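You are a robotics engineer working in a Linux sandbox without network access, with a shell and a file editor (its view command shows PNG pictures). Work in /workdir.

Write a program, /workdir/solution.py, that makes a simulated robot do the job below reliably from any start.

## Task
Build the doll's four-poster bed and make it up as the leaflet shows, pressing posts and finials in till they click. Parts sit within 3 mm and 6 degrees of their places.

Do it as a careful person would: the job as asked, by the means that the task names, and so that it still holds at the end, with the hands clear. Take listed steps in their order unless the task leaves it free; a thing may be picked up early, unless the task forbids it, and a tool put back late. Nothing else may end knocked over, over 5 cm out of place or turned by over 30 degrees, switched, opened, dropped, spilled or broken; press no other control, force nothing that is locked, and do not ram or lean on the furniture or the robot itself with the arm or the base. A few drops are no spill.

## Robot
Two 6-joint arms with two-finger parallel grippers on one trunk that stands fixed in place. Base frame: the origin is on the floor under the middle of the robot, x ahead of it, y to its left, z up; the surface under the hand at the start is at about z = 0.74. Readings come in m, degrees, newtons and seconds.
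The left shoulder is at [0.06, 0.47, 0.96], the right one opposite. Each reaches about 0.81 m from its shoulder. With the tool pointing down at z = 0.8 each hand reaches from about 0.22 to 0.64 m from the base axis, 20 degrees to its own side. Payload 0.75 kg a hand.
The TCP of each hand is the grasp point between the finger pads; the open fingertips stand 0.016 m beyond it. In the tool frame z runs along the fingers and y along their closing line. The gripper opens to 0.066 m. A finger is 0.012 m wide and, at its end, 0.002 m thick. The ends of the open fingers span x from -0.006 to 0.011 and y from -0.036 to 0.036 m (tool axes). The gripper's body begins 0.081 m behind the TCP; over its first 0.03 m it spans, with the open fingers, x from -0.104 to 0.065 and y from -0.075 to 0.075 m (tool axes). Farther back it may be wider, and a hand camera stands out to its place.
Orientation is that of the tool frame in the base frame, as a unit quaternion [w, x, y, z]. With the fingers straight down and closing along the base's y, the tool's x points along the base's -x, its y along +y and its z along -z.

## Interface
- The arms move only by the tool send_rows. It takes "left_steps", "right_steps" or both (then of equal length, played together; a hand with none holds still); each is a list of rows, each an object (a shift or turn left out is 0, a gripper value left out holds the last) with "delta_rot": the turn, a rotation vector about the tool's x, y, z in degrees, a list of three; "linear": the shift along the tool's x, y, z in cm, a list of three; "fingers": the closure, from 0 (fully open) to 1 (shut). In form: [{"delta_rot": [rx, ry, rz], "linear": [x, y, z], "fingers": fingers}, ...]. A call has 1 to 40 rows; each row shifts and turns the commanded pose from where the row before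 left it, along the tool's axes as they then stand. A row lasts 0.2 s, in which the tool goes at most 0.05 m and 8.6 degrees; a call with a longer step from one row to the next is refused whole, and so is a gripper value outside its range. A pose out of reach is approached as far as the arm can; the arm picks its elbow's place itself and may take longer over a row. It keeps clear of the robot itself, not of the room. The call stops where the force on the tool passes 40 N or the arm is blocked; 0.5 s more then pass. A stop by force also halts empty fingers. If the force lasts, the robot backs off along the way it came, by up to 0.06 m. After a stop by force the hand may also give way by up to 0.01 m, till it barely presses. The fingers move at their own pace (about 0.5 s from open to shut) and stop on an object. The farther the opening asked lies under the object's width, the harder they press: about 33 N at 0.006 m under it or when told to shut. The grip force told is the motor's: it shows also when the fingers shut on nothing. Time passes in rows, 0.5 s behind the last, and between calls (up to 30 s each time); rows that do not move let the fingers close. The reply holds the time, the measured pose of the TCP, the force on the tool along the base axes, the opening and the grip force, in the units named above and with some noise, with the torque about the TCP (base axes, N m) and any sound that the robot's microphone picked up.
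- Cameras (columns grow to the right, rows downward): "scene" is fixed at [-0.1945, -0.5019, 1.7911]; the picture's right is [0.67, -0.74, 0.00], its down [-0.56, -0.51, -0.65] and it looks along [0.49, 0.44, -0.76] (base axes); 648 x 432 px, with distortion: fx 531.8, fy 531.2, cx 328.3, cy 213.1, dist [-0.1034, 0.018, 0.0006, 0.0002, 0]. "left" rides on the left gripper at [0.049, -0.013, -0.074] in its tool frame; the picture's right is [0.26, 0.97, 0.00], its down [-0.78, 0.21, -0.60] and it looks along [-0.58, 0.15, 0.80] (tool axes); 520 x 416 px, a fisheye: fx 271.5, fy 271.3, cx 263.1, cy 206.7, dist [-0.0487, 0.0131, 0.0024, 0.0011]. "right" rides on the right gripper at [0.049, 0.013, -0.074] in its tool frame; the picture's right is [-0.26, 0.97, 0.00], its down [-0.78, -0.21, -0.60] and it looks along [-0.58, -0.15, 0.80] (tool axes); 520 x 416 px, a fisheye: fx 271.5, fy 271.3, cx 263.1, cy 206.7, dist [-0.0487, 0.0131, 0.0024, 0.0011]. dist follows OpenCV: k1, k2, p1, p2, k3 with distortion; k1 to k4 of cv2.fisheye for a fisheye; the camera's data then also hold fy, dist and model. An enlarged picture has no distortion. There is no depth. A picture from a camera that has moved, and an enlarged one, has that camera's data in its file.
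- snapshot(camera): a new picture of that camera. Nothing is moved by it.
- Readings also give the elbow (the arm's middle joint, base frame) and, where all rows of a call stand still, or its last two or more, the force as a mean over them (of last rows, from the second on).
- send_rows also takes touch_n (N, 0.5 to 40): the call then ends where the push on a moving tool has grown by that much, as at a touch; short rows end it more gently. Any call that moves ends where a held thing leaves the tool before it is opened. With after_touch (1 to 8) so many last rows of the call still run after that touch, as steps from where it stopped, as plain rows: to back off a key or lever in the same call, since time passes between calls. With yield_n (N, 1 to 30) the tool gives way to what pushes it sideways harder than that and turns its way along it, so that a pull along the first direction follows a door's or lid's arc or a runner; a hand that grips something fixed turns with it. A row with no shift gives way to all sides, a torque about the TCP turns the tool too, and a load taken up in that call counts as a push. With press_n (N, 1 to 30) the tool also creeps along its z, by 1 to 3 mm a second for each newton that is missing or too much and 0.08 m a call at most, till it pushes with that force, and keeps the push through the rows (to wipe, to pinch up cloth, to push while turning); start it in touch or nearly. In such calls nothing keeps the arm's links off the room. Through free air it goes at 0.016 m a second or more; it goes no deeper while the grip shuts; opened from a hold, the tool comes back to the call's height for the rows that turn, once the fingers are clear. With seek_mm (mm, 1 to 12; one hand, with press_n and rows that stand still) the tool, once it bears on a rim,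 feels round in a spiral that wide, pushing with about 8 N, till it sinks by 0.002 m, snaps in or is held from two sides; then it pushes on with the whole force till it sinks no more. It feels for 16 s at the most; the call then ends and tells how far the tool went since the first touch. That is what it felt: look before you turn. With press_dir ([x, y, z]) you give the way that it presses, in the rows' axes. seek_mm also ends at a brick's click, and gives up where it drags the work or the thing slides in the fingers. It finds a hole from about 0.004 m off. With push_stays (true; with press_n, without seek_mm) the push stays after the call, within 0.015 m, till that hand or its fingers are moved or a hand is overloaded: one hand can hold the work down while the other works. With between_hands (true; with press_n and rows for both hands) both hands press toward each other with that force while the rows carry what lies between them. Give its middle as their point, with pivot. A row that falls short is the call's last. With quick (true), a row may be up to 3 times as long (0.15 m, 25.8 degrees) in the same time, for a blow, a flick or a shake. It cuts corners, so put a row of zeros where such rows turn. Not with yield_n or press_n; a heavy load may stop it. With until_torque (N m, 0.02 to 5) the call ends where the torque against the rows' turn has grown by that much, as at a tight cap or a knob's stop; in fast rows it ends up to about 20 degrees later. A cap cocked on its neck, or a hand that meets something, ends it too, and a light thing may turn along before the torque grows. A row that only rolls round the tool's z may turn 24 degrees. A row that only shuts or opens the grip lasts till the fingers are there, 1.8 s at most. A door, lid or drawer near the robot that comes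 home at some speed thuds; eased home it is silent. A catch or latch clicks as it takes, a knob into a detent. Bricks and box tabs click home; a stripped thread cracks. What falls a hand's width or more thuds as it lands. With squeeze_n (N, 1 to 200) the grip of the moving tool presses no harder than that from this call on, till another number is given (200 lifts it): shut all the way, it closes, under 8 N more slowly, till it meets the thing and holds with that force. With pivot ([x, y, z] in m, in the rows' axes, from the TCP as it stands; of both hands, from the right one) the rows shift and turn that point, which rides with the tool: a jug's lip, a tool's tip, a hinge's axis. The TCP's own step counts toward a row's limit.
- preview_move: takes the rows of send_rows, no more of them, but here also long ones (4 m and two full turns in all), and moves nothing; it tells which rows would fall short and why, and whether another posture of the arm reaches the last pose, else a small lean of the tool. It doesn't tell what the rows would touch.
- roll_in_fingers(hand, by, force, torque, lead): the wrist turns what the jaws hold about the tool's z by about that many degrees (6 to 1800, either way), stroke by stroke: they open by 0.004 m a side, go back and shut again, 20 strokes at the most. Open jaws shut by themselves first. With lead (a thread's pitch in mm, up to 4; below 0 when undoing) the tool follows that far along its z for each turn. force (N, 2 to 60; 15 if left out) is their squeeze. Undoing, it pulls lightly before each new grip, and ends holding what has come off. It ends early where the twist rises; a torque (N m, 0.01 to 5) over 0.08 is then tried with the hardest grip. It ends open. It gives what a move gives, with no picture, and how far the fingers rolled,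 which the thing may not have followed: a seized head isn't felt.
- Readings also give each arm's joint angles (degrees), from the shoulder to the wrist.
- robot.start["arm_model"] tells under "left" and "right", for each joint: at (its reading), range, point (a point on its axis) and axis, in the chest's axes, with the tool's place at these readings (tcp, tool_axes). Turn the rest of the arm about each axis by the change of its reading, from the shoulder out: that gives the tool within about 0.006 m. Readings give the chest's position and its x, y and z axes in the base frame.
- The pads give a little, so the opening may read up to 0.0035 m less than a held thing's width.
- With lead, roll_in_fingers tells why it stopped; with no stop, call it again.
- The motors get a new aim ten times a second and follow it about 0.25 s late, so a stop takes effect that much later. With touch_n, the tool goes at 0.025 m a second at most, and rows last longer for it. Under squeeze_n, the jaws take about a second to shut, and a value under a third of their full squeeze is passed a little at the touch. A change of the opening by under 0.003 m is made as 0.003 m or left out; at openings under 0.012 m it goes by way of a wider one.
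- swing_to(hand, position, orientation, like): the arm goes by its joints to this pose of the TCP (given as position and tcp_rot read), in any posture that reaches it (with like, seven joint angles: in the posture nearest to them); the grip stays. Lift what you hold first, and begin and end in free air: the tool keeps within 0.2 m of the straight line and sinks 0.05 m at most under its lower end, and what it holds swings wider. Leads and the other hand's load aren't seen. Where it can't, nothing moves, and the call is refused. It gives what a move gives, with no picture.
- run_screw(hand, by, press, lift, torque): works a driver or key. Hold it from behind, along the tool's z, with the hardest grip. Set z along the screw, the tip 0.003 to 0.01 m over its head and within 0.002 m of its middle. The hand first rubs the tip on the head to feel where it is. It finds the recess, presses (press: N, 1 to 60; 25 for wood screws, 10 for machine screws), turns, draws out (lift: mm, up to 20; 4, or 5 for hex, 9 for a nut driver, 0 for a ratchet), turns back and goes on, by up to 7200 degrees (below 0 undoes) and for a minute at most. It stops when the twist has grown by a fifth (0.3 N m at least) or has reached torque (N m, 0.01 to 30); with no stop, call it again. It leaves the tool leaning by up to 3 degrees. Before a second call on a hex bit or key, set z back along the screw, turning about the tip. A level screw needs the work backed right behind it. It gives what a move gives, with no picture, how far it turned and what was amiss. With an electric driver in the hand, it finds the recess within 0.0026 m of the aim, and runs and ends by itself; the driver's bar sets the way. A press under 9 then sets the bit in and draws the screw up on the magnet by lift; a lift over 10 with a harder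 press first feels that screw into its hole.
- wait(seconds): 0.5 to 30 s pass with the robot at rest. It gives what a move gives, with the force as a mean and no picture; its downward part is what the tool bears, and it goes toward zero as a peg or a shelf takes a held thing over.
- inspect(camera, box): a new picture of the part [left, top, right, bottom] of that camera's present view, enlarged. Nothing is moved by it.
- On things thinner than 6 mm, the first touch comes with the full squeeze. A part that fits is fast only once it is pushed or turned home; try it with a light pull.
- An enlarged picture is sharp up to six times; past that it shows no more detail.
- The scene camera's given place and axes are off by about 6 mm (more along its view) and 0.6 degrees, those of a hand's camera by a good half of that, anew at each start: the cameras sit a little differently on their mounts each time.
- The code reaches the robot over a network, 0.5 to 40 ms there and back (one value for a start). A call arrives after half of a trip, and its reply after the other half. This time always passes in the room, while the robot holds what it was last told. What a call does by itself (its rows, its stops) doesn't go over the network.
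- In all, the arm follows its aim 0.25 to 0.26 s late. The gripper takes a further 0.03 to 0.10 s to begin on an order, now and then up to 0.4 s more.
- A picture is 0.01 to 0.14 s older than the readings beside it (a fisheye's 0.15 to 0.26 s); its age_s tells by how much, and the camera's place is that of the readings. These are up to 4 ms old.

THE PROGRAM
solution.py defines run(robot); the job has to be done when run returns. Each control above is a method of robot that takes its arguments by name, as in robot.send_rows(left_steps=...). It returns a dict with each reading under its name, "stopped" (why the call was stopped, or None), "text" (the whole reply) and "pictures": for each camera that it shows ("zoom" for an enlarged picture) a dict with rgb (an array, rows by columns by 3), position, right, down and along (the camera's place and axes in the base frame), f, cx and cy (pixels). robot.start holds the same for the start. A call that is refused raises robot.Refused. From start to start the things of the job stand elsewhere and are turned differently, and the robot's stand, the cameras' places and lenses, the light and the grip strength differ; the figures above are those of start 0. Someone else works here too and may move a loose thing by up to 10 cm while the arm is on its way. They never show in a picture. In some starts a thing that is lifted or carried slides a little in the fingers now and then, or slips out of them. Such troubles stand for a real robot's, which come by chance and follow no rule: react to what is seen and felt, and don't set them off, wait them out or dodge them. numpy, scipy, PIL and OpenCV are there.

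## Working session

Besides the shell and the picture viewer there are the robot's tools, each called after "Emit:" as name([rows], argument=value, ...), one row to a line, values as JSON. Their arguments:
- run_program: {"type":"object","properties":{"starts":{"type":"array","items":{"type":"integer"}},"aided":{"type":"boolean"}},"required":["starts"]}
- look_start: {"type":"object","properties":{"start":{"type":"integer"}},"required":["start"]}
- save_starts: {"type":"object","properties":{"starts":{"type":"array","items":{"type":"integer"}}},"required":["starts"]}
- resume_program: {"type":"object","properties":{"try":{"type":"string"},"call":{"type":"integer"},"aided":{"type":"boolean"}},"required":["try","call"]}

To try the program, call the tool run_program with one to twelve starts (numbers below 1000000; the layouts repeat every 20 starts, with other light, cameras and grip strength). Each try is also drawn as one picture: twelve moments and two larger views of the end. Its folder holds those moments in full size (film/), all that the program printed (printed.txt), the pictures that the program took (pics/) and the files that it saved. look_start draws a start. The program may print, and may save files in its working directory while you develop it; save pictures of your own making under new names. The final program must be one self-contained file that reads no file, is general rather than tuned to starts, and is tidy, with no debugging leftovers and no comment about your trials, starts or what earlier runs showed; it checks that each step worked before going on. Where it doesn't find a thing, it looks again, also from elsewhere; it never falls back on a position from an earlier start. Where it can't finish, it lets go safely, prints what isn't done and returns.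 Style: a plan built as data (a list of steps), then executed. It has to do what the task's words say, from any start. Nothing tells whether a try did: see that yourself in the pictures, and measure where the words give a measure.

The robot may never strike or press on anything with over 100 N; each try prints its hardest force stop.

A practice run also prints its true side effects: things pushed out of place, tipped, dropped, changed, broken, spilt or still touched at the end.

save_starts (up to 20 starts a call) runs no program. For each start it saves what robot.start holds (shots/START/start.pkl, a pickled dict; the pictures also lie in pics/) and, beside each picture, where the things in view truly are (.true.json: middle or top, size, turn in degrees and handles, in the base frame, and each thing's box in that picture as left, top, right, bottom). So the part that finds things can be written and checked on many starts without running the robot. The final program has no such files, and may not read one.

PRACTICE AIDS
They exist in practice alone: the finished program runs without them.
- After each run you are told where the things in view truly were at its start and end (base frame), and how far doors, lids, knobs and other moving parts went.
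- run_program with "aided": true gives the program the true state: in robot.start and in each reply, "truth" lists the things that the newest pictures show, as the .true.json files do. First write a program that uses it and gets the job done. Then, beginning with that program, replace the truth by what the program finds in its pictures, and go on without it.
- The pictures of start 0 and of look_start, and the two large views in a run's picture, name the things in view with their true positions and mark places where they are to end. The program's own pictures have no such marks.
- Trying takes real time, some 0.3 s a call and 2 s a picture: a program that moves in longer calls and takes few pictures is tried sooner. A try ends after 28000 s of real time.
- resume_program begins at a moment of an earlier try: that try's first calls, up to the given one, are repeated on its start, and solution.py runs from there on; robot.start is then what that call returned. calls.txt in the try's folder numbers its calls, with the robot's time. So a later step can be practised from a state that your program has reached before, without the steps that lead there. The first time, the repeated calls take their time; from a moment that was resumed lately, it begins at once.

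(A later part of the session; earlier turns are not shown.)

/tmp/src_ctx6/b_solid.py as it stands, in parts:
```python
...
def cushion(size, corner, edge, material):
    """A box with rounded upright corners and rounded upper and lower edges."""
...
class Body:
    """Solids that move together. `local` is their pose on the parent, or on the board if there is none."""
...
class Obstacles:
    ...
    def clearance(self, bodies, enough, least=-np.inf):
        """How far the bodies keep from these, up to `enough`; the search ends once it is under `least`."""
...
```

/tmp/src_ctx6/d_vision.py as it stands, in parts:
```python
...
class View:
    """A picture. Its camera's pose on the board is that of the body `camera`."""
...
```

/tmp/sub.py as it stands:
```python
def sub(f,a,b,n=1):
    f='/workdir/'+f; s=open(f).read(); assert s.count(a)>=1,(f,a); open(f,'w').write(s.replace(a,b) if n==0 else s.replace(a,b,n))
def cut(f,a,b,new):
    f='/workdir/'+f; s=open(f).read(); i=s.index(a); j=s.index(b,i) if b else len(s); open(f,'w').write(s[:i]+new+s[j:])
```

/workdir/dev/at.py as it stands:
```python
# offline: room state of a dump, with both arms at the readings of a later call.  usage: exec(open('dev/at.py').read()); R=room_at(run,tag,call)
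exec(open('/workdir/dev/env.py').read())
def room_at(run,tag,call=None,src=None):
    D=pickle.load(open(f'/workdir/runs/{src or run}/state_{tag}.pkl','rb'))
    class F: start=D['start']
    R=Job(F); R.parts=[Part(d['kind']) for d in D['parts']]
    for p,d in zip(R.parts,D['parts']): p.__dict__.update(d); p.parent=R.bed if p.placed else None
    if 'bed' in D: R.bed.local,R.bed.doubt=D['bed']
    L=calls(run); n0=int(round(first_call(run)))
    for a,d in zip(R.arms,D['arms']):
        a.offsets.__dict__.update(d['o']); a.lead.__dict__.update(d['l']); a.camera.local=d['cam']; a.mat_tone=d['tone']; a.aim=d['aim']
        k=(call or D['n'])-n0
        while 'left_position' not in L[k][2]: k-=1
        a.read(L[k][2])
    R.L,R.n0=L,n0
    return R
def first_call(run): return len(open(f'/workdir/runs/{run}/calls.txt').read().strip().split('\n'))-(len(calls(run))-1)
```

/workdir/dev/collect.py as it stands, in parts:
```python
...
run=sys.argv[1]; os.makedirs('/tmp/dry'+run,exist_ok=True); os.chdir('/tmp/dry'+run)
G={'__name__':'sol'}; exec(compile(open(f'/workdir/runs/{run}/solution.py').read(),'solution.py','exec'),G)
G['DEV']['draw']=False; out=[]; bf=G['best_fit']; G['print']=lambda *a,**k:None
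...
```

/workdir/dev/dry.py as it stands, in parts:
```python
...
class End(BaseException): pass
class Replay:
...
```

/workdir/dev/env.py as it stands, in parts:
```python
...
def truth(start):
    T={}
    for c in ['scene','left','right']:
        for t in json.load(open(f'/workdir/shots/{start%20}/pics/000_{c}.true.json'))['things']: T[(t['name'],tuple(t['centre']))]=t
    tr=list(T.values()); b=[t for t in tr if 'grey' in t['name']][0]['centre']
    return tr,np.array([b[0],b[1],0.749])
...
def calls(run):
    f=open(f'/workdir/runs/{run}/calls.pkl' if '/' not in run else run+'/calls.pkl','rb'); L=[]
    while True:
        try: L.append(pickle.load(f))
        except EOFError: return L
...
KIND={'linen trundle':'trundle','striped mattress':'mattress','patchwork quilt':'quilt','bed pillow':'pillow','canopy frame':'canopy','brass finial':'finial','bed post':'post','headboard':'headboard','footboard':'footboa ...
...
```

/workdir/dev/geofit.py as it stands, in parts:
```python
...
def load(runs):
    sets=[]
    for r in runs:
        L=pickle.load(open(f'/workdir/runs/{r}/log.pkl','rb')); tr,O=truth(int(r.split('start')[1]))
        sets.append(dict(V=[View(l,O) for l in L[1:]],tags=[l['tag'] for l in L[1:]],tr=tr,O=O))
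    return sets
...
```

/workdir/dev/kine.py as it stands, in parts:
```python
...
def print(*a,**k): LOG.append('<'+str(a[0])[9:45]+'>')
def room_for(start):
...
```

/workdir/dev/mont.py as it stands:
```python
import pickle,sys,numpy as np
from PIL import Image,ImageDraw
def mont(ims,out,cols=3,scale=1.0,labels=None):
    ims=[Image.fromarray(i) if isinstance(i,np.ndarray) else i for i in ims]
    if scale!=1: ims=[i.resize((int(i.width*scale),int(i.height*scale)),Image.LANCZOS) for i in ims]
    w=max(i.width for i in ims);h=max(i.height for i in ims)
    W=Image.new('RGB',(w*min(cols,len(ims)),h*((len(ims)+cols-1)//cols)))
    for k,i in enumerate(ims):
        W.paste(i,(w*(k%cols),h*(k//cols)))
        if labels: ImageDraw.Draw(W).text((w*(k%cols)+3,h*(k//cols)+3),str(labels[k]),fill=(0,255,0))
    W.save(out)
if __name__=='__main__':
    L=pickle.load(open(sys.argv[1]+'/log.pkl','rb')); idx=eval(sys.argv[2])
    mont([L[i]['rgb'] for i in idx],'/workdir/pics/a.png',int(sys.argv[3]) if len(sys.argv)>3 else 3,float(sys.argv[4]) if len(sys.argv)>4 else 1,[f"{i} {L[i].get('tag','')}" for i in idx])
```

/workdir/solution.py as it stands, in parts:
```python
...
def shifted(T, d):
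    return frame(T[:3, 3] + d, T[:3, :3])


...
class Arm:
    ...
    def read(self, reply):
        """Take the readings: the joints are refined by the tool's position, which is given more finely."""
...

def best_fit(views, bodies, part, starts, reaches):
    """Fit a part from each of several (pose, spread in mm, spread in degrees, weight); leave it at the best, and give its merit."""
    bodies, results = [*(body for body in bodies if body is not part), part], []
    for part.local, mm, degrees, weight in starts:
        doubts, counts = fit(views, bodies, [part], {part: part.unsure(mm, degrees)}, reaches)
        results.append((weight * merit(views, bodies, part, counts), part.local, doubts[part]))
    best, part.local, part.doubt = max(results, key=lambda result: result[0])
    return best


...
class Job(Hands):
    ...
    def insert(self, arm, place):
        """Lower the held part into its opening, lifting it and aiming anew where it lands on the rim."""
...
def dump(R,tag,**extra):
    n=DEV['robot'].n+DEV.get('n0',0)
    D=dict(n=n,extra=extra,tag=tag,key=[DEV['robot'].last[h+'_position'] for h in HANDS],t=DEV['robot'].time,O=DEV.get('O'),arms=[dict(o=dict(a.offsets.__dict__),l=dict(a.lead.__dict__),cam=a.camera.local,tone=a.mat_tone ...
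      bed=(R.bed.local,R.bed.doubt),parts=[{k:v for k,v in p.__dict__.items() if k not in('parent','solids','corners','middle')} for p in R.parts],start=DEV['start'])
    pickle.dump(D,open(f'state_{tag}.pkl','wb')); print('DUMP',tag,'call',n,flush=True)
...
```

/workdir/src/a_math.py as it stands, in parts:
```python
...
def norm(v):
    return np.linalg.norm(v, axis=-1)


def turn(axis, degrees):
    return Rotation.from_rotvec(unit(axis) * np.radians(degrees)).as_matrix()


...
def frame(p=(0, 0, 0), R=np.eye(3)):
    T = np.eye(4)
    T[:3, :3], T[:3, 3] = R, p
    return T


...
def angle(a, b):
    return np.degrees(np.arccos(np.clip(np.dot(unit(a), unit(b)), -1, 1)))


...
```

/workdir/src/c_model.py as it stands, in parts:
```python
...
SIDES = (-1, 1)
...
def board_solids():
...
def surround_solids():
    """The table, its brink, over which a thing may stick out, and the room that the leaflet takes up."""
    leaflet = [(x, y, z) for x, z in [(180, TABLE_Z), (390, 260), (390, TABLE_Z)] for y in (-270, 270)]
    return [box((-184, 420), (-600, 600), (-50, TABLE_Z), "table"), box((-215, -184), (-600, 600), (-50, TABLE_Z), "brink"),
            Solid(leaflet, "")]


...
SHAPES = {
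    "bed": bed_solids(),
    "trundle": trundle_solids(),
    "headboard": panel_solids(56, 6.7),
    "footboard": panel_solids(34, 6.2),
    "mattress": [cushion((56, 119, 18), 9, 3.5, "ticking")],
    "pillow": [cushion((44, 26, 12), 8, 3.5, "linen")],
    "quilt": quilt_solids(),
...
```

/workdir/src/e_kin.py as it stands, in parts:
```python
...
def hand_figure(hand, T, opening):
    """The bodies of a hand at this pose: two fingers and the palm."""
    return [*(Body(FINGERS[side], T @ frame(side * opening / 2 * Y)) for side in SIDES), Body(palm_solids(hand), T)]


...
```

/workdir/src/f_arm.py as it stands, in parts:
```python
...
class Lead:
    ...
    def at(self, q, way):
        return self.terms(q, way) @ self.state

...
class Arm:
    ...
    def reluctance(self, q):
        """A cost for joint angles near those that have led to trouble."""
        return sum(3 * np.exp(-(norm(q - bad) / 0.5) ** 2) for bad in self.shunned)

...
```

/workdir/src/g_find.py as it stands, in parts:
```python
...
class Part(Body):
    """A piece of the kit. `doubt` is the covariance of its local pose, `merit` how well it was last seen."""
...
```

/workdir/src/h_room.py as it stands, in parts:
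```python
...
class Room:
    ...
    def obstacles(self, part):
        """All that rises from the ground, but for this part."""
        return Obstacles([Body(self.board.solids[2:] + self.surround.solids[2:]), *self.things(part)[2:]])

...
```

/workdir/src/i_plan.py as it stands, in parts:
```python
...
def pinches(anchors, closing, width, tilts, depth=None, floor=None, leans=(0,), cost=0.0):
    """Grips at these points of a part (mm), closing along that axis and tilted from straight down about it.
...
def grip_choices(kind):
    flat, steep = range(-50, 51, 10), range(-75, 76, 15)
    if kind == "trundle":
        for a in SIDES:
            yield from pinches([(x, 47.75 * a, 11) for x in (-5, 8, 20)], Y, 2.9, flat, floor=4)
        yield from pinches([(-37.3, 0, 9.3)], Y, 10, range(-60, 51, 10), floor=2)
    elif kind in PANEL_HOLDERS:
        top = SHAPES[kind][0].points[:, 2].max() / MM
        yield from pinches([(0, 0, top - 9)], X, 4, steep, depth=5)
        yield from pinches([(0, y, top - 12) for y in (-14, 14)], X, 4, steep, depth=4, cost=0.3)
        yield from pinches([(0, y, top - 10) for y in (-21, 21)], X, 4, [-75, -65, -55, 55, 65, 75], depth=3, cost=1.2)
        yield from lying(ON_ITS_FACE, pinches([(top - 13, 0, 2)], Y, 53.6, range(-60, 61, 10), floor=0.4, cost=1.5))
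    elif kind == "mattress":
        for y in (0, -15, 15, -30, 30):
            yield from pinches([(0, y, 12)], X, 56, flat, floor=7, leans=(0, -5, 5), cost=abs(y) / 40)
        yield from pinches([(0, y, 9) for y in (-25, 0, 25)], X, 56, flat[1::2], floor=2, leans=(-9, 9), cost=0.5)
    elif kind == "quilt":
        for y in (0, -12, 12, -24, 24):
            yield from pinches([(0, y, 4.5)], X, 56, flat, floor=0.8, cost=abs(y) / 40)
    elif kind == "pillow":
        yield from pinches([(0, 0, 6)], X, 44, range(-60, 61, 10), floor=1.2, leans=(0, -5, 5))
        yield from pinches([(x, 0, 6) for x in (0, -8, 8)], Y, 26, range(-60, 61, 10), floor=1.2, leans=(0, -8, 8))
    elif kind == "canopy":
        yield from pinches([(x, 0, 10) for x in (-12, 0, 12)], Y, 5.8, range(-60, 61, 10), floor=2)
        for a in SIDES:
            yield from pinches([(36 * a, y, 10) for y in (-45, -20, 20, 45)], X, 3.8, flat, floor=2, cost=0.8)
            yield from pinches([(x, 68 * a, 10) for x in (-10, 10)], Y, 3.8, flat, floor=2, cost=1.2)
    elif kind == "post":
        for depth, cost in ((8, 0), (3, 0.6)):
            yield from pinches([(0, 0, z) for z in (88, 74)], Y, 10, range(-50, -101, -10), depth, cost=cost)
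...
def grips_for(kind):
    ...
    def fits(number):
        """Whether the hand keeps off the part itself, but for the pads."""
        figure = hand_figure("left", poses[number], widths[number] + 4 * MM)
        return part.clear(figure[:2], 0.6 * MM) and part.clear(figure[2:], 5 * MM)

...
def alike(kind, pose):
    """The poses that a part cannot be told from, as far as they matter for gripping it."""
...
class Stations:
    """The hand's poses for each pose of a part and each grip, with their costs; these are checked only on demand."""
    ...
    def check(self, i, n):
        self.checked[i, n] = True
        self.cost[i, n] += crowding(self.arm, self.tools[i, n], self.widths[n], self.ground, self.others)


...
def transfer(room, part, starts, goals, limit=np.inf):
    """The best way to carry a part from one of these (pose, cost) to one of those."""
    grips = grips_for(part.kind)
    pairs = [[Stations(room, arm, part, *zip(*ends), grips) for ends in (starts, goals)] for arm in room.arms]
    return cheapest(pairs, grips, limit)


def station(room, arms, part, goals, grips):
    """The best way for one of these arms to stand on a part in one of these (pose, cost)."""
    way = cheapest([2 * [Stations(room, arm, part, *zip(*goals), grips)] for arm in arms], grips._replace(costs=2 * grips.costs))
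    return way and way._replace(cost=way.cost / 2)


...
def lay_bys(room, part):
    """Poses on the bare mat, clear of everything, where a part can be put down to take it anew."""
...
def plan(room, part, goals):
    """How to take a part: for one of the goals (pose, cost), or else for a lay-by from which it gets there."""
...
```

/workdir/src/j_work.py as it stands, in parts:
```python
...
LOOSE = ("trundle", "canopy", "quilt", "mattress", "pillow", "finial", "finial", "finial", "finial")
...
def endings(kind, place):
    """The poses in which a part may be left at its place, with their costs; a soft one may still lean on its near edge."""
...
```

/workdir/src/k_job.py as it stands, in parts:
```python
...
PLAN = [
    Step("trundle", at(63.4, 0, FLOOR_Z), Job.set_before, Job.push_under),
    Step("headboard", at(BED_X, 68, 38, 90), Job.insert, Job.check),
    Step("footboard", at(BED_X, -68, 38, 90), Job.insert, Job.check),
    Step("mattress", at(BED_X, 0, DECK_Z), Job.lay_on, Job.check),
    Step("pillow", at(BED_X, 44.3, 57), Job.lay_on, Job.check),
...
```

View /tmp/a.png

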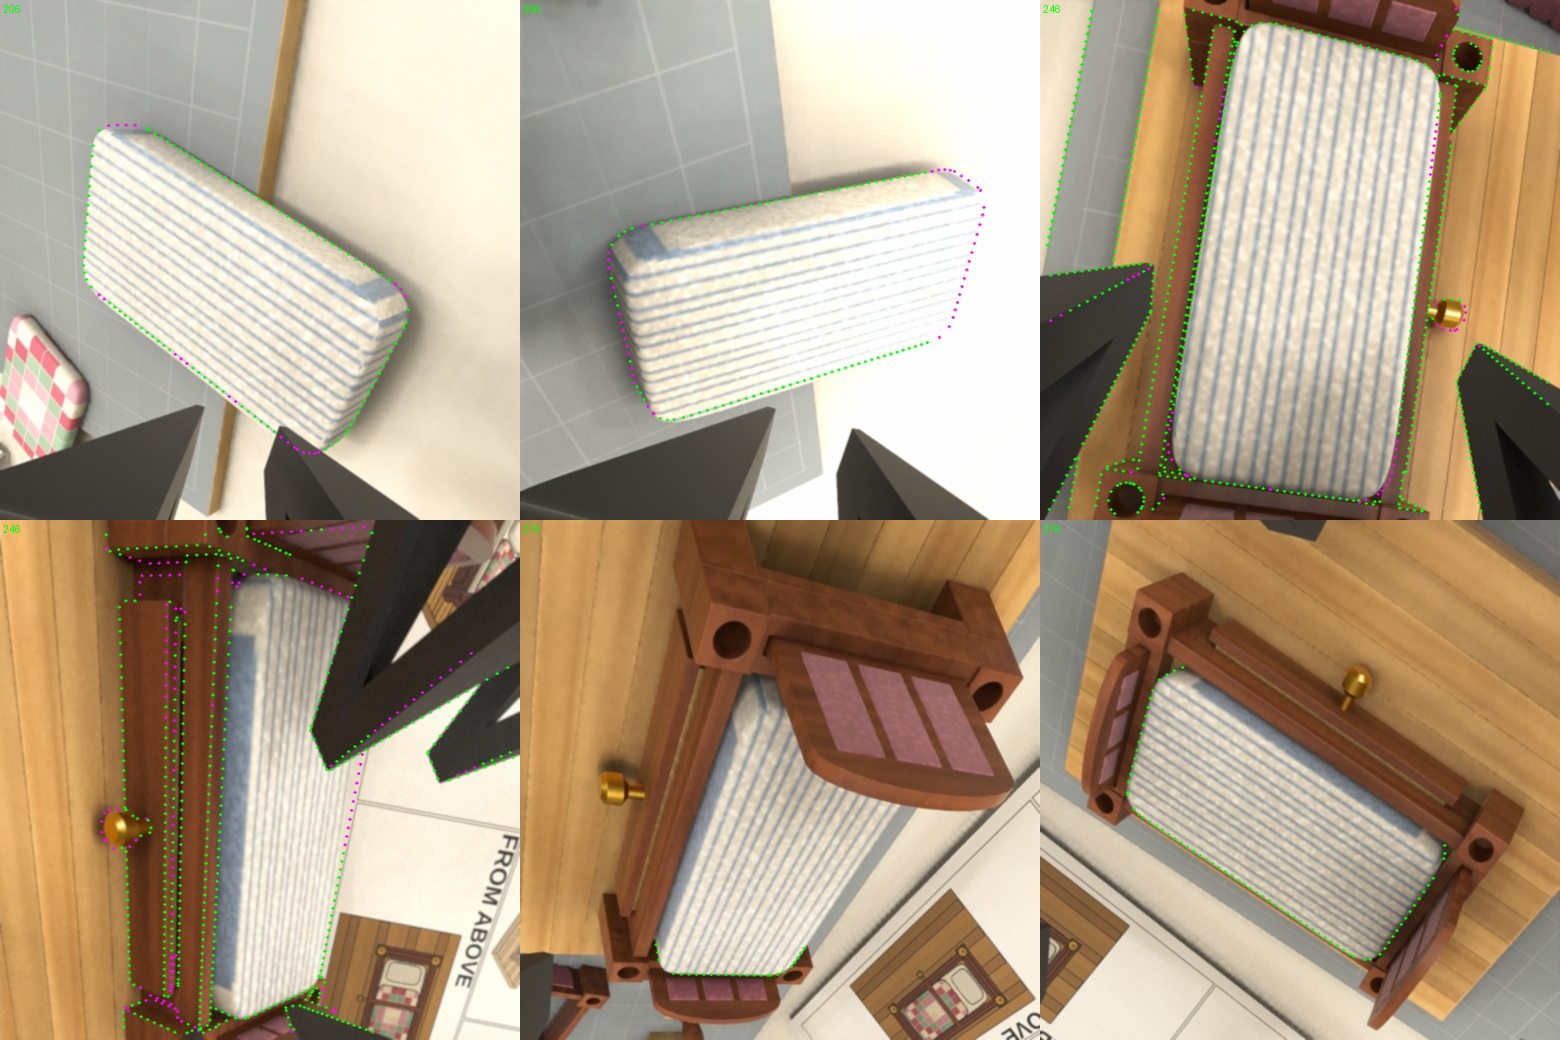

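```bash
cd /workdir; cat dev/dry.py; sed -n 1,66p dev/partfit2.py | head -70; grep -o '"name": "[a-z ]*"\|"size": [^]]*]' shots/0/pics/000_scene.true.json | paste - - | sort -u
```

```text
# replays recorded replies through solution.py (arguments are ignored)
import sys,pickle,os,numpy as np
def calls(run):
    f=open(f'/workdir/runs/{run}/calls.pkl','rb'); L=[]
    while True:
        try: L.append(pickle.load(f))
        except EOFError: return L
class End(BaseException): pass
class Replay:
    class Refused(Exception): pass
    def __init__(s,run): s.L=calls(run); s.start=s.L[0][2]; s.i=0
    def __getattr__(s,name):
        def call(**k):
            s.i+=1
            if s.i>=len(s.L): raise End('end of record')
            n,a,r=s.L[s.i]
            if n!=name or a.get('camera')!=k.get('camera'): raise End(f'call {s.i}: {name} but recorded {n}')
            if isinstance(r,str): raise s.Refused(r)
            return r
        return call
if __name__=='__main__':
    os.makedirs('/tmp/dry',exist_ok=True); os.chdir('/tmp/dry'); G={'__name__':'sol'}; exec(compile(open('/workdir/solution.py').read(),'solution.py','exec'),G)
    try: G['run'](Replay(sys.argv[1]))
    except End as e: print(e)
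__name__="x"; exec(open("/workdir/dev/partfit.py").read())
def trundle(g):
    w,t,h,x0,x1,c=g['w'],g['t'],g['h'],g['x1'],41,g['c']
    S=[box((g['x0'],x0),about(0,g['fw']),(g['fz0'],g['fh']),'mahogany'),box((x0,x0+t),about(0,w-t),(0,h),'pine'),box((x0+t,x1-t),about(0,w-t),(0,g['fl']),'pine'),box((x1-t,x1),about(0,w-c),(0,h),'pine')]
    for a in PM: S.append(Solid([[x,a*y,z] for x,y in[(x0,w),(x0,w-t),(x1-c,w),(x1-t,w-t),(x1,w-c)] for z in(0,h)],'pine'))
    for (a,b,r) in[(g['k0'],g['k1'],g['kr']),(g['k1'],g['x0'],g['kr2'])]: S.append(Solid(np.r_[ring(r,a),ring(r,b)][:,[2,0,1]]+[0,0,g['kz']],'brass'))
    return S
def canopy(g):
    S=[box(about(0,36),about(0,g['ct']),(g['cz0'],g['cz1']),'mahogany')]
    for a in PM:
        S+=[box(about(a*36,g['t']),about(0,68-g['b']),(g['z0'],g['z1']),'mahogany'),box(about(0,36-g['b']),about(a*68,g['t']),(g['z0'],g['z1']),'mahogany')]
        for b in PM: S+=[box(about(a*36,g['b']),about(b*68,g['b']),(0,g['h']),'mahogany'),bore((a*36,b*68),g['h'],g['r'])]
    return S
def panel(g):
    x=np.linspace(-1,1,9)
    return [Solid([[y,g['w']*a,z] for y in(-g['t'],g['t']) for a,z in [(-1,0),(1,0)]+[(a,g['h']-g['arch']*a*a) for a in x]],'mahogany')]
def soft(g): return [cushion((g['w'],g['l'],g['h']),g['c'],g['e'],'cloth')]
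def finial(g):
    S=turned('brass',[(0,g['r0']),(g['z0'],g['r1']),(g['z1'],g['r1'])],[(g['z1'],g['r2']),(g['z2'],g['r2'])],[(g['z2'],g['r3']),(g['z3'],g['r4']),(g['z4'],g['r5']),(g['z5'],g['r6']),(g['z6'],g['r7'])])
    return S
parts={'linen trundle':(trundle,dict(w=50,t=3,h=16,x0=-30,x1=-27,c=4,fw=52,fz0=0,fh=18,fl=2,k0=-41,k1=-35,kr=4.3,kr2=2.5,kz=9),90),
 'canopy frame':(canopy,dict(ct=2.5,cz0=2,cz1=15,t=2,b=6.5,z0=2,z1=15,h=17,r=3.2),90),
 'headboard':(panel,dict(w=27,t=2,h=56,arch=7),90),'footboard':(panel,dict(w=27,t=2,h=34,arch=6),90),
 'striped mattress':(soft,dict(w=56,l=119,h=18,c=9,e=4),90),'patchwork quilt':(soft,dict(w=56,l=82,h=9,c=9,e=3.5),90),'bed pillow':(soft,dict(w=44,l=26,h=12,c=8,e=5),90)}
from scipy.optimize import least_squares
ims=[]
def lin(S0,S1,E):
    D=np.zeros_like(E['P'])
    for si in np.unique(E['S']):
        a,b=S0[si].points,S1[si].points; m=E['S']==si
        w=1/(norm(E['P'][m][:,None]-a[None])+1e-5)**4
        D[m]=bary([S0[si]],[S1[si]],dict(P=E['P'][m],S=np.zeros(m.sum(),int))) if len(a)<30 else (w@(b-a))/w.sum(1)[:,None]
    return D
F=Body(fixed({**G,**dict(bhz=13,phz=11.6)}))
for name,(fn,g,y0) in parts.items():
    items=[]
    for s in sets:
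        t=[t for t in s['tr'] if t['name']==name][0]
        if t['tilt']: continue
        items.append([frame((np.array(t['centre'])-s['O'])*[1,1,0],turn(Z,t['yaw']+y0)),[v for v,tag in zip(s['V'],s['tags']) if tag==name][0]])
    keys=list(g)
    for it,W in enumerate([7,6,5,5,4,4,3,3,3,3]):
        S0=fn(g); Sk=[fn({**g,k:g[k]+0.1}) for k in keys]; n=3*len(items)+len(keys); H=np.zeros((n,n)); b=np.zeros(n); st=[]
        for j,(T,v) in enumerate(items):
            E=outline(v,[Body(S0,T),F],[0],step=3); off,w=search(v,E,W); J=np.zeros((len(off),n)); Pl=apply(inv(T),E['P'])
            for c,k in enumerate((0,1,5)): J[:,3*j+c]=((v.project(apply(nudged(T,np.eye(6)[k]*1e-5),Pl))-E['u'])*E['n']).sum(1)*100
            for k,S1 in enumerate(Sk): J[:,3*len(items)+k]=((v.project(apply(T,Pl+lin(S0,S1,dict(P=Pl,S=E['S']))))-E['u'])*E['n']).sum(1)*10
            w=w/(1+(off/(W/2.5))**2)**2; H+=J.T@(J*w[:,None]); b+=J.T@(w*off); st.append(off[w>.1])
        d=np.linalg.solve(H+np.diag(np.r_[np.tile([30,30,.1],len(items)),np.full(len(keys),5)]),b)
        for j,i in enumerate(items): i[0]=nudged(i[0],np.r_[d[3*j:3*j+2],0,0,0,d[3*j+2]]*1e-3)
        for k,key in enumerate(keys): g[key]+=d[3*len(items)+k]
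        if 'e' in g: g['e']=min(g['e'],g['h']/2-0.2,g['c']-.2)
    print(name,np.median(np.abs(np.concatenate(st))).round(2),{k:round(float(v),2) for k,v in g.items()})
    for T,v in items[:1]+(items[-1:] if fn in(trundle,canopy) else []):
        E=outline(v,[Body(fn(g),T),F],[0],step=3); c=np.clip(E['u'].mean(0),[190,130],[648-190,436-130]).astype(int)
        ims.append(draw(v,E,1.5)[int(1.5*(c[1]-130)):int(1.5*(c[1]+130)),int(1.5*(c[0]-190)):int(1.5*(c[0]+190))])
mont(ims,'/workdir/pics/a.png',3)
# finials seen from the side
ims=[]
for s in sets:
    for t in s['tr']:
        if 'finial' not in t['name']: continue
        o=np.array(t['centre'])-s['O']; v=min(s['V'],key=lambda v:norm(v.project(o)-[324,218]))
        d=unit(o-v.pose[:3,3]); ax=turn(Z,t['yaw']+90)@X
        ims.append((abs(d@ax),rect(v,o,ax,unit(np.cross(d,ax)),(-16,16),(-8,9),18)))
mont([i for _,i in sorted(ims,key=lambda a:a[0])[:4]],'/workdir/pics/b.png',2)
"name": "bed pillow"	"size": [0.026, 0.044, 0.012]
"name": "bed post"	"size": [0.013, 0.013, 0.117]
"name": "brass finial"	"size": [0.012, 0.012, 0.026]
"name": "canopy frame"	"size": [0.149, 0.085, 0.017]
"name": "footboard"	"size": [0.054, 0.004, 0.034]
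"name": "grey project board"	"size": [0.78, 0.32, 0.022]
"name": "headboard"	"size": [0.054, 0.004, 0.056]
"name": "linen trundle"	"size": [0.104, 0.082, 0.018]
"name": "patchwork quilt"	"size": [0.082, 0.056, 0.009]
"name": "striped mattress"	"size": [0.119, 0.056, 0.018]
```

```bash
cd /workdir; cat > dev/harvest.py <<'E'
# replays a run with its own solution.py and keeps what the fits saw -> runs/X/harvest.pkl
import sys,os,pickle,numpy as np,io,contextlib
sys.path.insert(0,'/workdir/dev')
from dry import Replay,End
def harvest(run):
    d=f'/tmp/dry/{run}'; os.makedirs(d,exist_ok=True); os.chdir(d)
    G={'__name__':'sol'}; exec(compile(open(f'/workdir/runs/{run}/solution.py').read(),'solution.py','exec'),G)
    G['DEV']['draw']=False; H=[]; rep=Replay(run)
    V=G['View']; _i=V.__init__
    def init(s,p,c): _i(s,p,c); s.call=rep.i
    V.__init__=init
    def snap(tag,views,part):
        R=G['DEV']['R']
        H.append(dict(tag=tag,n=rep.i,views=[dict(call=v.call,cam=v.camera.pose,mat=v.mat,hand=[a.hand for a in R.arms if a.camera is v.camera]) for v in views],part=R.parts.index(part) if part in R.parts else None,
            parts=[(p.kind,p.pose,p.placed,p.carried) for p in R.parts],bed=R.bed.pose,arms=[(a.hand,a.pose,a.opening) for a in R.arms],truth=G['DEV']['robot'].truth,O=G['DEV'].get('O')))
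    _b=G['best_fit']
    def best_fit(views,bodies,part,starts,reaches):
        r=_b(views,bodies,part,starts,reaches); c=sys._getframe(1).f_code.co_name
        if c=='examine': snap(c,views,part)
        return r
    G['best_fit']=best_fit
    Room=G['Room']; _l=Room.locate
    def locate(s,views,parts=(),reaches=G['CLOSELY']):
        r=_l(s,views,parts,reaches); snap(sys._getframe(2).f_code.co_name,views,parts[0] if parts else None); return r
    Room.locate=locate
    with contextlib.redirect_stdout(io.StringIO()):
        try: G['run'](rep)
        except End as e: sys.stderr.write(f'{run} {e}\n')
    pickle.dump(H,open(f'/workdir/runs/{run}/harvest.pkl','wb')); os.system(f'rm -rf {d}'); return len(H)
if __name__=='__main__':
    import multiprocessing as mp
    with mp.Pool(2,maxtasksperchild=1) as P: print(P.map(harvest,sys.argv[1:],1))
E
export OMP_NUM_THREADS=1 OPENBLAS_NUM_THREADS=1; time python3 dev/harvest.py 030_start20 030_start26 030_start30 030_start33 030_start54 030_start24; du -sh runs/030_start20; df -h /workdir | tail -1
```

```text
[75, 73, 94, 83, 78, 39]
141M	runs/030_start20
/dev/vda        252G  4.0G   78G   5% /
real	7m27.398s
user	13m11.451s
sys	0m10.352s
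```

```bash
cd /workdir; cat > dev/hv.py <<'E'
# offline: harvested fits as (record, views, bodies, part)
exec(open('/workdir/dev/env.py').read())
def harvested(run,want):
    L=calls(run)
    for h in pickle.load(open(f'/workdir/runs/{run}/harvest.pkl','rb')):
        if h['part'] is None or not want(h['tag'],h['parts'][h['part']][0]): continue
        V=[]
        for d in h['views']:
            v=View(next(iter(L[d['call']][2]['pictures'].values())),Body(local=d['cam'])); v.mat=d['mat']; V.append(v)
        h['run']=run; yield h,V
def scene(h):
    P=[Part(k,pose,1) for k,pose,placed,carried in h['parts']]
    for p,(k,pose,placed,carried) in zip(P,h['parts']): p.placed=placed
    B=[Body(board_solids()),Body(surround_solids()),Part('bed',h['bed']),*P]
    if h['tag']!='examine': B+=[b for hand,T,o in h['arms'] for b in hand_figure(hand,T,o)]
    return B,P[h['part']]
def true_of(h,part):
    L=[t for t in h['truth'] or [] if KIND.get(t['name'])==part.kind]
    if not L: return None
    t=min(L,key=lambda t:norm(np.array(t['centre'])-h['O']-part.centre)); return np.array(t['centre'])-h['O'],t['yaw']+90,t['tilt']
E
cat > /tmp/m1.py <<'E'
exec(open('/workdir/dev/hv.py').read())
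kind=sys.argv[1]; size=eval(sys.argv[2])
D=[x for r in (20,26,30,33) for x in harvested(f'030_start{r}',lambda t,k:k==kind and t in('examine','check','align'))]
print(len(D))
def ev(c):
    SHAPES[kind]=[cushion(c[0],c[1],c[2],SHAPES[kind][0].material)]; E=[];M=[]
    for h,V in D:
        B,p=scene(h); t=true_of(h,p)
        if t is None: continue
        m=best_fit(V,B,p,[(p.local,2,3,1)],(1.2,.6,.3,.2)); E.append((p.centre-t[0])*1e3); M.append(m)
    E=np.array(E); print(c,'merit',np.mean(M).round(3),'bias',E.mean(0).round(2),'sd',E.std(0).round(2),flush=True)
import multiprocessing as mp
with mp.Pool(2) as P: P.map(ev,[(size,c,e) for c,e in eval(sys.argv[3])],1)
E
export OMP_NUM_THREADS=1 OPENBLAS_NUM_THREADS=1; time python3 /tmp/m1.py mattress "(56,119,18)" "[(9,3.5),(9,2.5),(7,2.5),(7,3.5),(7,1.5),(9,4.5),(6,4.5),(5,3)]"
```

```text
34
((56, 119, 18), 9, 3.5) merit 0.655 bias [-0.33  0.46  1.34] sd [0.96 0.99 0.94]
((56, 119, 18), 9, 2.5) merit 0.707 bias [-0.29  0.56  0.85] sd [0.91 0.91 0.82]
((56, 119, 18), 7, 2.5) merit 0.642 bias [-0.06  0.57  0.75] sd [0.96 0.87 0.93]
((56, 119, 18), 7, 3.5) merit 0.623 bias [-0.07  0.55  1.15] sd [1.03 1.04 1.06]
((56, 119, 18), 9, 4.5) merit 0.633 bias [-0.41  0.5   1.75] sd [1.02 1.04 1.03]
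((56, 119, 18), 7, 1.5) merit 0.66 bias [-0.04  0.63  0.38] sd [0.92 0.82 0.85]
((56, 119, 18), 5, 3) merit 0.591 bias [-0.19  0.52  1.07] sd [0.94 0.94 0.91]
((56, 119, 18), 6, 4.5) merit 0.59 bias [-0.05  0.6   1.49] sd [1.15 0.99 1.09]
real	0m43.460s
user	1m15.757s
sys	0m1.221s
```

```bash
cd /workdir; export OMP_NUM_THREADS=1 OPENBLAS_NUM_THREADS=1; python3 /tmp/m1.py mattress "(56,119,18)" "[(9,1.5),(9,2),(10,2),(10,2.5),(11,2),(10,1.2)]"; python3 /tmp/m1.py mattress "(56.6,119.4,18.4)" "[(10,2),(10,2.8)]";  python3 /tmp/m1.py pillow "(44,26,12)" "[(8,3.5),(8,2.5),(10,2.5),(10,3.5),(6,2.5),(8,1.5)]"
```

```text
34
((56, 119, 18), 9, 1.5) merit 0.721 bias [-0.17  0.57  0.33] sd [0.97 0.9  0.82]
((56, 119, 18), 9, 2) merit 0.717 bias [-0.2   0.58  0.58] sd [0.92 0.93 0.8 ]
((56, 119, 18), 10, 2) merit 0.73 bias [-0.4   0.53  0.73] sd [0.94 0.85 0.77]
((56, 119, 18), 10, 2.5) merit 0.708 bias [-0.42  0.48  1.02] sd [0.91 0.83 0.83]
((56, 119, 18), 11, 2) merit 0.715 bias [-0.51  0.54  0.84] sd [0.99 0.82 0.85]
((56, 119, 18), 10, 1.2) merit 0.73 bias [-0.37  0.55  0.36] sd [0.94 0.84 0.79]
34
((56.6, 119.4, 18.4), 10, 2) merit 0.741 bias [-0.28  0.58  0.26] sd [0.95 0.91 0.76]
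((56.6, 119.4, 18.4), 10, 2.8) merit 0.747 bias [-0.27  0.54  0.63] sd [0.95 0.93 0.82]
10
((44, 26, 12), 8, 3.5) merit 0.625 bias [-0.59 -0.24  0.49] sd [0.35 0.48 0.75]
((44, 26, 12), 8, 2.5) merit 0.615 bias [-0.44 -0.04  0.13] sd [0.36 0.43 0.88]
((44, 26, 12), 10, 3.5) merit 0.487 bias [-0.69 -0.58  0.86] sd [0.6  0.78 1.03]
((44, 26, 12), 10, 2.5) merit 0.482 bias [-0.45 -0.33  0.4 ] sd [0.48 0.88 1.14]
((44, 26, 12), 6, 2.5) merit 0.464 bias [-0.13  0.29 -0.44] sd [0.4  0.84 0.87]
((44, 26, 12), 8, 1.5) merit 0.518 bias [-0.42 -0.13 -0.6 ] sd [0.53 0.59 0.75]
```

```bash
cd /workdir; python3 - <<'E'
exec(open('/tmp/sub.py').read())
sub('src/c_model.py','cushion((56, 119, 18), 9, 3.5, "ticking")','cushion((56.4, 119.2, 18.2), 10, 2, "ticking")')
sub('src/c_model.py','cushion((44, 26, 12), 8, 3.5, "linen")','cushion((44, 26, 12), 8, 3, "linen")')
E
cut -c1-420 /tmp/kine1.txt | grep -E "^(8|18|7|27|38) "; cat > /tmp/t1.py <<'E'
exec(open('/workdir/dev/at.py').read())
R=room_at('030_start24','survey'); p=[p for p in R.parts if p.kind=='trundle'][0]
p.local=frame([-.1001,.0409,0],turn(Z,-79.5))@frame(-p.middle*[1,1,0])
print(p.centre, R.obstacles(p).clearance([p],.03))
goals=endings('trundle',PLAN[0].place)
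starts=[(q,0) for q in alike('trundle',p.pose)]
w=station(R,R.arms,p,starts,grips_for('trundle')); print('take',w and w.cost)
w=station(R,R.arms,p,goals,grips_for('trundle')); print('leave',w and w.cost)
print(transfer(R,p,starts,goals)); print(len(lay_bys(R,p)))
for a in R.arms:
    S=Stations(R,a,p,[p.pose],[0],grips_for('trundle')); [S.check(0,n) for n in range(S.cost.shape[1]) if np.isfinite(S.cost[0,n])]; print(a.hand,[(n,round(c,1)) for n,c in enumerate(S.cost[0]) if c<99 and grips_for('trundle').fits(n)])
E
python3 /tmp/t1.py
```

```text
8 |tru l2.3(30>30) |hea l0.3(30>30) |foo r0.9(45>45) |mat l3.8(40>40) |pil l2.9(20>21) |qui l5.2(40>41) |pos r0.6(50>50) pr0.3 |pos r1.4(70>20) l1.5(0>90) <the left arm has no free way.> <no grip brings the post to its place> FAIL |pos r0.6(50>50) pr0.3 |pos r0.9(50>50) pl0.3 |can r1.7(40>40) |fin l1.7(30>60) pr0.3 |fin l1.3(20>70) pl0.3 |fin r1.3(20>70) pr0.3 |fin r2.1(16>80) pl0.3 335 2250 76
7 |tru r0.7(10>10) |hea r0.7(45>45) |foo r0.1(0>0) |mat l0.4(20>20) r1.9(21>20) |pil r2.7(20>20) |qui l0.1(10>10) r0.8(10>10) |pos r0.6(50>50) pr0.2 |pos r0.6(50>50) pl0.3 |pos r0.5(50>50) pr0.2 |pos r0.5(50>50) pl0.3 |can r0.2(10>10) |fin l0.7(10>10) r1.4(20>70) pr0.2 |fin <no grip brings the finial to its pla> <no grip brings the finial to its pla> FAIL |fin r2.5(0>90) pr0.2 |fin r1.3(20>70) pl0.3 361 2458 240
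18 |tru r3.4(50>50) |hea l1.8(45>45) |foo r0.8(45>45) |mat l0.7(30>30) r7.0(40>42) |pil l0.0(0>0) l0.0(0>0) l0.0(0>0) l0.0(0>0) <the pillow cannot be taken the right> <no grip brings the pillow to its pla> FAIL |qui l0.5(30>30) r3.8(30>36) |pos r0.6(50>50) pr0.3 |pos r3.7(80>10) l2.0(30>60) pl0.5 |pos r0.6(50>50) pr0.3 |pos r0.8(50>50) pl0.3 |can r1.9(40>40) |fin l0.6(0>0) r1.6(20>70) pr0.3 |fin l2.0(16>80) pl0.4 |fi
27 |tru r0.8(10>10) |hea r0.5(30>30) |foo r0.2(0>0) |mat l0.3(10>10) r2.0(21>20) |pil r2.5(21>21) |qui l0.1(0>0) r0.7(10>10) |pos r0.6(50>50) pr0.2 |pos r0.6(50>50) pr0.3 |pos r0.5(50>50) pr0.2 |pos r0.5(50>50) pr0.3 |can r0.2(10>10) |fin l0.8(10>10) r1.4(20>70) pr0.2 |fin l5.1(45>45) l1.4(20>70) pr0.3 |fin r2.5(16>100) pr0.2 |fin r1.3(20>70) pr0.3 391 2509 172
38 |tru r4.1(50>50) |hea l1.6(45>45) |foo r0.9(45>45) |mat l0.6(30>30) r7.4(40>42) |pil l0.0(0>0) l0.0(0>0) l0.0(0>0) l0.0(0>0) <the pillow cannot be taken the right> <no grip brings the pillow to its pla> FAIL |qui l0.5(30>30) r4.1(30>36) |pos r0.6(50>50) pr0.3 |pos r3.2(80>10) l2.0(30>60) pl0.6 |pos r0.6(50>50) pr0.3 |pos r1.3(60>60) pl0.3 |can r2.5(40>40) |fin l0.6(0>0) r1.4(20>70) pr0.3 |fin l2.1(23>70) pl0.5 |fi
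[-0.1001  0.0409  0.0088] 0.011297322892885542
take 0.02485096428424879
leave 1.1396378862903735
Transfer(cost=np.float64(2.447379519892363), arm=<__main__.Arm object at 0x7f87cc4d6510>, width=np.float64(0.01), start=array([[ 0.1822,  0.9833,  0.    , -0.1001],
       [-0.9833,  0.1822,  0.    ,  0.0409],
       [ 0.    ,  0.    ,  1.    ,  0.    ],
       [ 0.    ,  0.    ,  0.    ,  1.    ]]), take=array([[-0.1578,  0.9833,  0.0911, -0.1073],
       [ 0.8515,  0.1822, -0.4916,  0.0798],
       [-0.5   ,  0.    , -0.866 ,  0.0201],
       [ 0.    ,  0.    ,  0.    ,  1.    ]]), goal=array([[1.    , 0.    , 0.    , 0.0634],
       [0.    , 1.    , 0.    , 0.    ],
       [0.    , 0.    , 1.    , 0.0176],
       [0.    , 0.    , 0.    , 1.    ]]), leave=array([[-0.866 ,  0.    ,  0.5   ,  0.0238],
       [ 0.    ,  1.    ,  0.    ,  0.    ],
       [-0.5   ,  0.    , -0.866 ,  0.0377],
       [ 0.    ,  0.    ,  0.    ,  1.    ]]))
12
left [(5, np.float64(1.2)), (6, np.float64(0.2)), (7, np.float64(0.3)), (8, np.float64(0.1)), (9, np.float64(0.0)), (10, np.float64(0.2)), (11, np.float64(0.0)), (12, np.float64(0.3)), (13, np.float64(0.0)), (14, np.float64(0.9)), (15, np.float64(0.5)), (23, np.float64(1.0)), (24, np.float64(1.1)), (25, np.float64(1.5)), (26, np.float64(1.0)), (27, np.float64(1.1)), (28, np.float64(0.2)), (29, np.float64(0.2)), (30, np.float64(0.1)), (31, np.float64(0.0)), (32, np.float64(0.2)), (33, np.float64(0.0)), (34, np.float64(0.4)), (35, np.float64(0.1)), (36, np.float64(1.2)), (37, np.float64(1.0)), (45, np.float64(1.1)), (46, np.float64(1.1)), (47, np.float64(1.6)), (48, np.float64(0.9)), (49, np.float64(1.0)), (50, np.float64(0.2)), (51, np.float64(0.2)), (52, np.float64(0.1)), (53, np.float64(0.0)), (54, np.float64(0.2)), (55, np.float64(0.0)), (56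, np.float64(0.5)), (57, np.float64(0.2)), (58, np.float64(2.2)), (71, np.float64(0.5)), (72, np.float64(0.1)), (73, np.float64(0.2)), (74, np.float64(0.1)), (75, np.float64(0.1)), (76, np.float64(0.1)), (77, np.float64(0.1)), (78, np.float64(0.6)), (79, np.float64(0.8)), (91, np.float64(1.0)), (93, np.float64(0.5)), (94, np.float64(0.1)), (95, np.float64(0.2)), (96, np.float64(0.1)), (97, np.float64(0.1)), (98, np.float64(0.2)), (99, np.float64(0.2)), (100, np.float64(1.1)), (101, np.float64(3.3)), (111, np.float64(1.3)), (113, np.float64(0.8)), (115, np.float64(0.4)), (116, np.float64(0.1)), (117, np.float64(0.2)), (118, np.float64(0.1)), (119, np.float64(0.1)), (120, np.float64(0.4)), (121, np.float64(0.5)), (137, np.float64(1.4)), (138, np.float64(1.5)), (139, np.float64(0.9)), (140, np.float64(0.2)), (141, np.float64(0.3)), (142, np.float64(0.1)), (143, np.float64(0.1)), (144, np.float64(0.1))]
right [(12, np.float64(0.6)), (13, np.float64(0.5)), (14, np.float64(0.3)), (15, np.float64(0.2)), (16, np.float64(0.4)), (17, np.float64(0.2)), (18, np.float64(0.6)), (19, np.float64(0.2)), (20, np.float64(0.8)), (32, np.float64(3.0)), (33, np.float64(1.1)), (34, np.float64(0.3)), (35, np.float64(0.3)), (36, np.float64(0.3)), (37, np.float64(0.1)), (38, np.float64(0.4)), (39, np.float64(0.2)), (40, np.float64(0.7)), (41, np.float64(0.3)), (42, np.float64(0.9)), (54, np.float64(0.9)), (55, np.float64(0.7)), (56, np.float64(0.2)), (57, np.float64(0.2)), (58, np.float64(0.2)), (59, np.float64(0.1)), (60, np.float64(0.4)), (84, np.float64(3.0)), (104, np.float64(4.0)), (105, np.float64(2.8)), (106, np.float64(1.9)), (126, np.float64(2.2))]
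```

```bash
cd /workdir; cat > dev/peek.py <<'E'
# replays a run till the n-th call of a function and pickles the room -> /tmp/room.pkl  (usage: peek.py RUN func n)
import sys,os,pickle,numpy as np,io,contextlib
sys.path.insert(0,'/workdir/dev')
from dry import Replay,End
run,func,n=sys.argv[1],sys.argv[2],int(sys.argv[3]); os.makedirs('/tmp/dry',exist_ok=True); os.chdir('/tmp/dry')
G={'__name__':'sol'}; exec(compile(open(f'/workdir/runs/{run}/solution.py').read(),'solution.py','exec'),G); G['DEV']['draw']=False
owner=G if '.' not in func else G[func.split('.')[0]]; name=func.split('.')[-1]
old=owner[name] if owner is G else getattr(owner,name); count=[0]
def hook(*a,**k):
    count[0]+=1
    if count[0]==n: G['dump'](G['DEV']['R'],'peek',shunned=[x.shunned for x in G['DEV']['R'].arms]); os.system(f'cp state_peek.pkl /workdir/runs/{run}/peek.pkl'); raise End('ok')
    return old(*a,**k)
if owner is G: G[name]=hook
else: setattr(owner,name,hook)
with contextlib.redirect_stdout(io.StringIO()):
    try: G['run'](Replay(run))
    except End as e: sys.stderr.write(str(e)+'\n')
E
sed -i "s|D=pickle.load(open(f'/workdir/runs/{src or run}/state_{tag}.pkl','rb'))|D=pickle.load(open(f'/workdir/runs/{src or run}/'+('peek.pkl' if tag=='peek' else f'state_{tag}.pkl'),'rb'))|" dev/at.py
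export OMP_NUM_THREADS=1 OPENBLAS_NUM_THREADS=1; python3 dev/peek.py 030_start24 plan 2; cat > /tmp/t1.py <<'E'
exec(open('/workdir/dev/at.py').read())
R=room_at('030_start24','peek'); p=[p for p in R.parts if p.kind=='trundle'][0]
print(p.centre, R.obstacles(p).clearance([p],.03))
starts=[(q,0) for q in alike('trundle',p.pose)]
for d in (0,-.056):
  goals=endings('trundle',shifted(PLAN[0].place,d*X)); w=transfer(R,p,starts,goals); print(w and w.cost)
  for a in R.arms:
   for pose in (p.pose,goals[0][0]):
    S=Stations(R,a,p,[pose],[0],grips_for('trundle')); [S.check(0,n) for n in range(S.cost.shape[1]) if np.isfinite(S.cost[0,n])]; print(a.hand,[n for n,c in enumerate(S.cost[0]) if c<99 and grips_for('trundle').fits(n)])
E
python3 /tmp/t1.py
```

```text
[-0.1001  0.041   0.0091] 0.011288632935505624
2.5090171685127274
left [5, 6, 7, 8, 9, 10, 11, 12, 13, 14, 15, 23, 24, 25, 26, 27, 28, 29, 30, 31, 32, 33, 34, 35, 36, 37, 45, 46, 47, 48, 49, 50, 51, 52, 53, 54, 55, 56, 57, 58, 71, 72, 73, 74, 75, 76, 77, 78, 79, 89, 91, 93, 94, 95, 96, 97, 98, 99, 100, 101, 111, 113, 115, 116, 117, 118, 119, 120, 121, 122, 137, 138, 139, 140, 141, 142, 143, 144]
left [133, 134, 135, 136, 137, 138, 139, 140, 141]
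right [12, 13, 14, 15, 16, 17, 18, 19, 20, 32, 33, 34, 35, 36, 37, 38, 39, 40, 41, 42, 54, 55, 56, 57, 58, 59, 60, 84, 104, 105, 106, 108, 126]
right [133, 134, 135, 136, 137]
0.47634068618618197
left [5, 6, 7, 8, 9, 10, 11, 12, 13, 14, 15, 23, 24, 25, 26, 27, 28, 29, 30, 31, 32, 33, 34, 35, 36, 37, 45, 46, 47, 48, 49, 50, 51, 52, 53, 54, 55, 56, 57, 58, 71, 72, 73, 74, 75, 76, 77, 78, 79, 89, 91, 93, 94, 95, 96, 97, 98, 99, 100, 101, 111, 113, 115, 116, 117, 118, 119, 120, 121, 122, 137, 138, 139, 140, 141, 142, 143, 144]
left [23, 24, 25, 44, 45, 71, 72, 73, 74, 75, 76, 77, 89, 90, 91, 92, 93, 94, 95, 96, 97, 110, 111, 112, 113, 114, 115, 116, 133, 134, 135, 136, 137, 138, 139, 140, 141, 142, 143]
right [12, 13, 14, 15, 16, 17, 18, 19, 20, 32, 33, 34, 35, 36, 37, 38, 39, 40, 41, 42, 54, 55, 56, 57, 58, 59, 60, 84, 104, 105, 106, 108, 126]
right [5, 6, 7, 8, 23, 24, 25, 26, 27, 28, 29, 44, 45, 46, 47, 48, 49, 50, 133, 134, 135, 136, 137, 138, 139, 140, 141]ok
```

```bash
cd /workdir; python3 - <<'E'
exec(open('/tmp/sub.py').read())
sub('src/f_arm.py',"return sum(3 * np.exp(-(norm(q - bad) / 0.5) ** 2) for bad in self.shunned)","return np.nan_to_num(sum(3 * np.exp(-(norm(q - bad) / 0.5) ** 2) for bad in self.shunned))")
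E
cat > /tmp/t1.py <<'E'
__name__='x'; exec(open('/workdir/dev/kine.py').read()); print=builtins.print
R=room_for(18)
for step in PLAN[:4]:
    p=[p for p in R.parts if p.kind==step.kind][0]; p.local,p.parent,p.placed=step.place,R.bed,True
for k,step in ((4,PLAN[4]),(5,PLAN[5])):
  p=[p for p in R.parts if p.kind==step.kind][0]; print(p.kind,p.centre); g=grips_for(p.kind)
  goals=endings(p.kind,step.place)
  for a in R.arms:
    S=Stations(R,a,p,*zip(*goals),g); n0=np.isfinite(S.cost).sum(); [S.check(i,n) for i,n in zip(*np.nonzero(np.isfinite(S.cost))) if g.fits(n) and i<len(goals)//2]
    print(a.hand,n0,sorted([(round(float(S.cost[i,n]+g.costs[n]),1),int(i),int(n),int(angle(S.tools[i,n,:3,2],-Z)),int(g.widths[n]*1e3)) for i,n in zip(*np.nonzero(np.isfinite(S.cost)&S.checked))])[:8])
  w,f=plan(R,p,goals); print(w.cost,f,w.goal[:3,3])
  p.local=w.goal; d=transfer(R,p,[(q,0) for q in alike(p.kind,p.pose)],goals); print(d and d.cost)
  p.local,p.parent,p.placed=step.place,R.bed,True
E
python3 /tmp/t1.py
```

```text
pillow [-0.089  0.252  0.006]
left 256 []
right 6 []Traceback (most recent call last):
  File "/tmp/t1.py", line 11, in <module>
    w,f=plan(R,p,goals); print(w.cost,f,w.goal[:3,3])
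        ~~~~^^^^^^^^^^^
  File "/workdir/src/i_plan.py", line 224, in plan
    raise Trouble(f"no grip brings the {part.kind} to its place")
x.Trouble: no grip brings the pillow to its place
```

```bash
cd /workdir; python3 - <<'E'
exec(open('/tmp/sub.py').read())
sub('src/i_plan.py',"""        yield from pinches([(x, 0, 6) for x in (0, -8, 8)], Y, 26,""","""        for a in SIDES:
            yield from pinches([(0, 0, 6)], turn(Z, 22 * a) @ X, 45.7, range(-60, 61, 10), floor=1.2, leans=(0, -5, 5), cost=0.7)
        yield from pinches([(x, 0, 6) for x in (0, -8, 8)], Y, 26,""")
E
python3 /tmp/t1.py; cat > /tmp/t2.py <<'E'
exec(open('/workdir/dev/env.py').read())
for s in range(20):
    tr,O=truth(s); out=[]
    for t in tr:
        k=KIND.get(t['name']); c=(np.array(t['centre'])-O)*1e3
        if k in LOOSE:
            r=max(t['size'][:2])*500 if k!='finial' else 16
            if abs(abs(c[0])-160)<r and abs(c[1])<390+r or abs(abs(c[1])-390)<r and abs(c[0])<160+r: out.append(f"{k[:3]}{c.round().astype(int).tolist()}y{t['yaw']:.0f}t{t['tilt']}")
    print(s,' '.join(o for o in out if o[:3]=='fin'))
E
python3 /tmp/t2.py
```

```text
pillow [-0.089  0.252  0.006]
left 472 []
right 146 [(4.7, 0, 154, 60, 45), (4.7, 1, 147, 52, 45), (5.0, 3, 145, 55, 45), (5.1, 4, 149, 56, 45), (5.2, 5, 149, 57, 45), (5.3, 1, 154, 62, 45), (5.3, 5, 143, 48, 45), (5.4, 2, 147, 54, 45)]
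0.23548753666528982 False [-0.12  0.04  0.  ]
5.534231584502959
quilt [-0.061   0.382   0.0045]
left 0 []
right 126 [(3.7, 5, 39, 35, 56), (3.7, 5, 83, 35, 56), (3.8, 4, 83, 33, 56), (3.8, 5, 17, 35, 56), (3.8, 5, 18, 43, 56), (4.0, 4, 40, 42, 56), (4.0, 5, 38, 35, 56), (4.0, 5, 40, 43, 56)]
0.47466983982273336 False [-0.08  0.04  0.  ]
3.978698121036281
0 fin[-168, 234, -1]y-167t111
1 fin[-172, 134, -3]y175t90
2 fin[-175, 210, -3]y-173t90
3 
4 fin[-85, 383, 6]y115t90
5 fin[-151, 199, 6]y42t90
6 fin[101, 378, 6]y120t90
7 fin[29, 399, -3]y-151t90 fin[150, -204, 6]y-2t90
8 fin[-172, -132, -3]y-118t90
9 
10 fin[-148, 253, 6]y31t90 fin[-172, -403, -3]y85t90
11 fin[-94, 384, 6]y58t90 fin[144, -201, 6]y-124t90 fin[57, -383, 6]y-29t90
12 fin[83, 384, 6]y54t90 fin[-157, 163, 6]y-70t90
13 
14 fin[-145, -299, 6]y-109t90
15 fin[-145, 245, 6]y-176t90 fin[-45, -395, 1]y-118t134
16 fin[-164, 321, 1]y-171t134
17 fin[-173, 283, -3]y-176t90
18 fin[-152, 130, 6]y52t90 fin[-170, -394, -3]y176t90
19 
```

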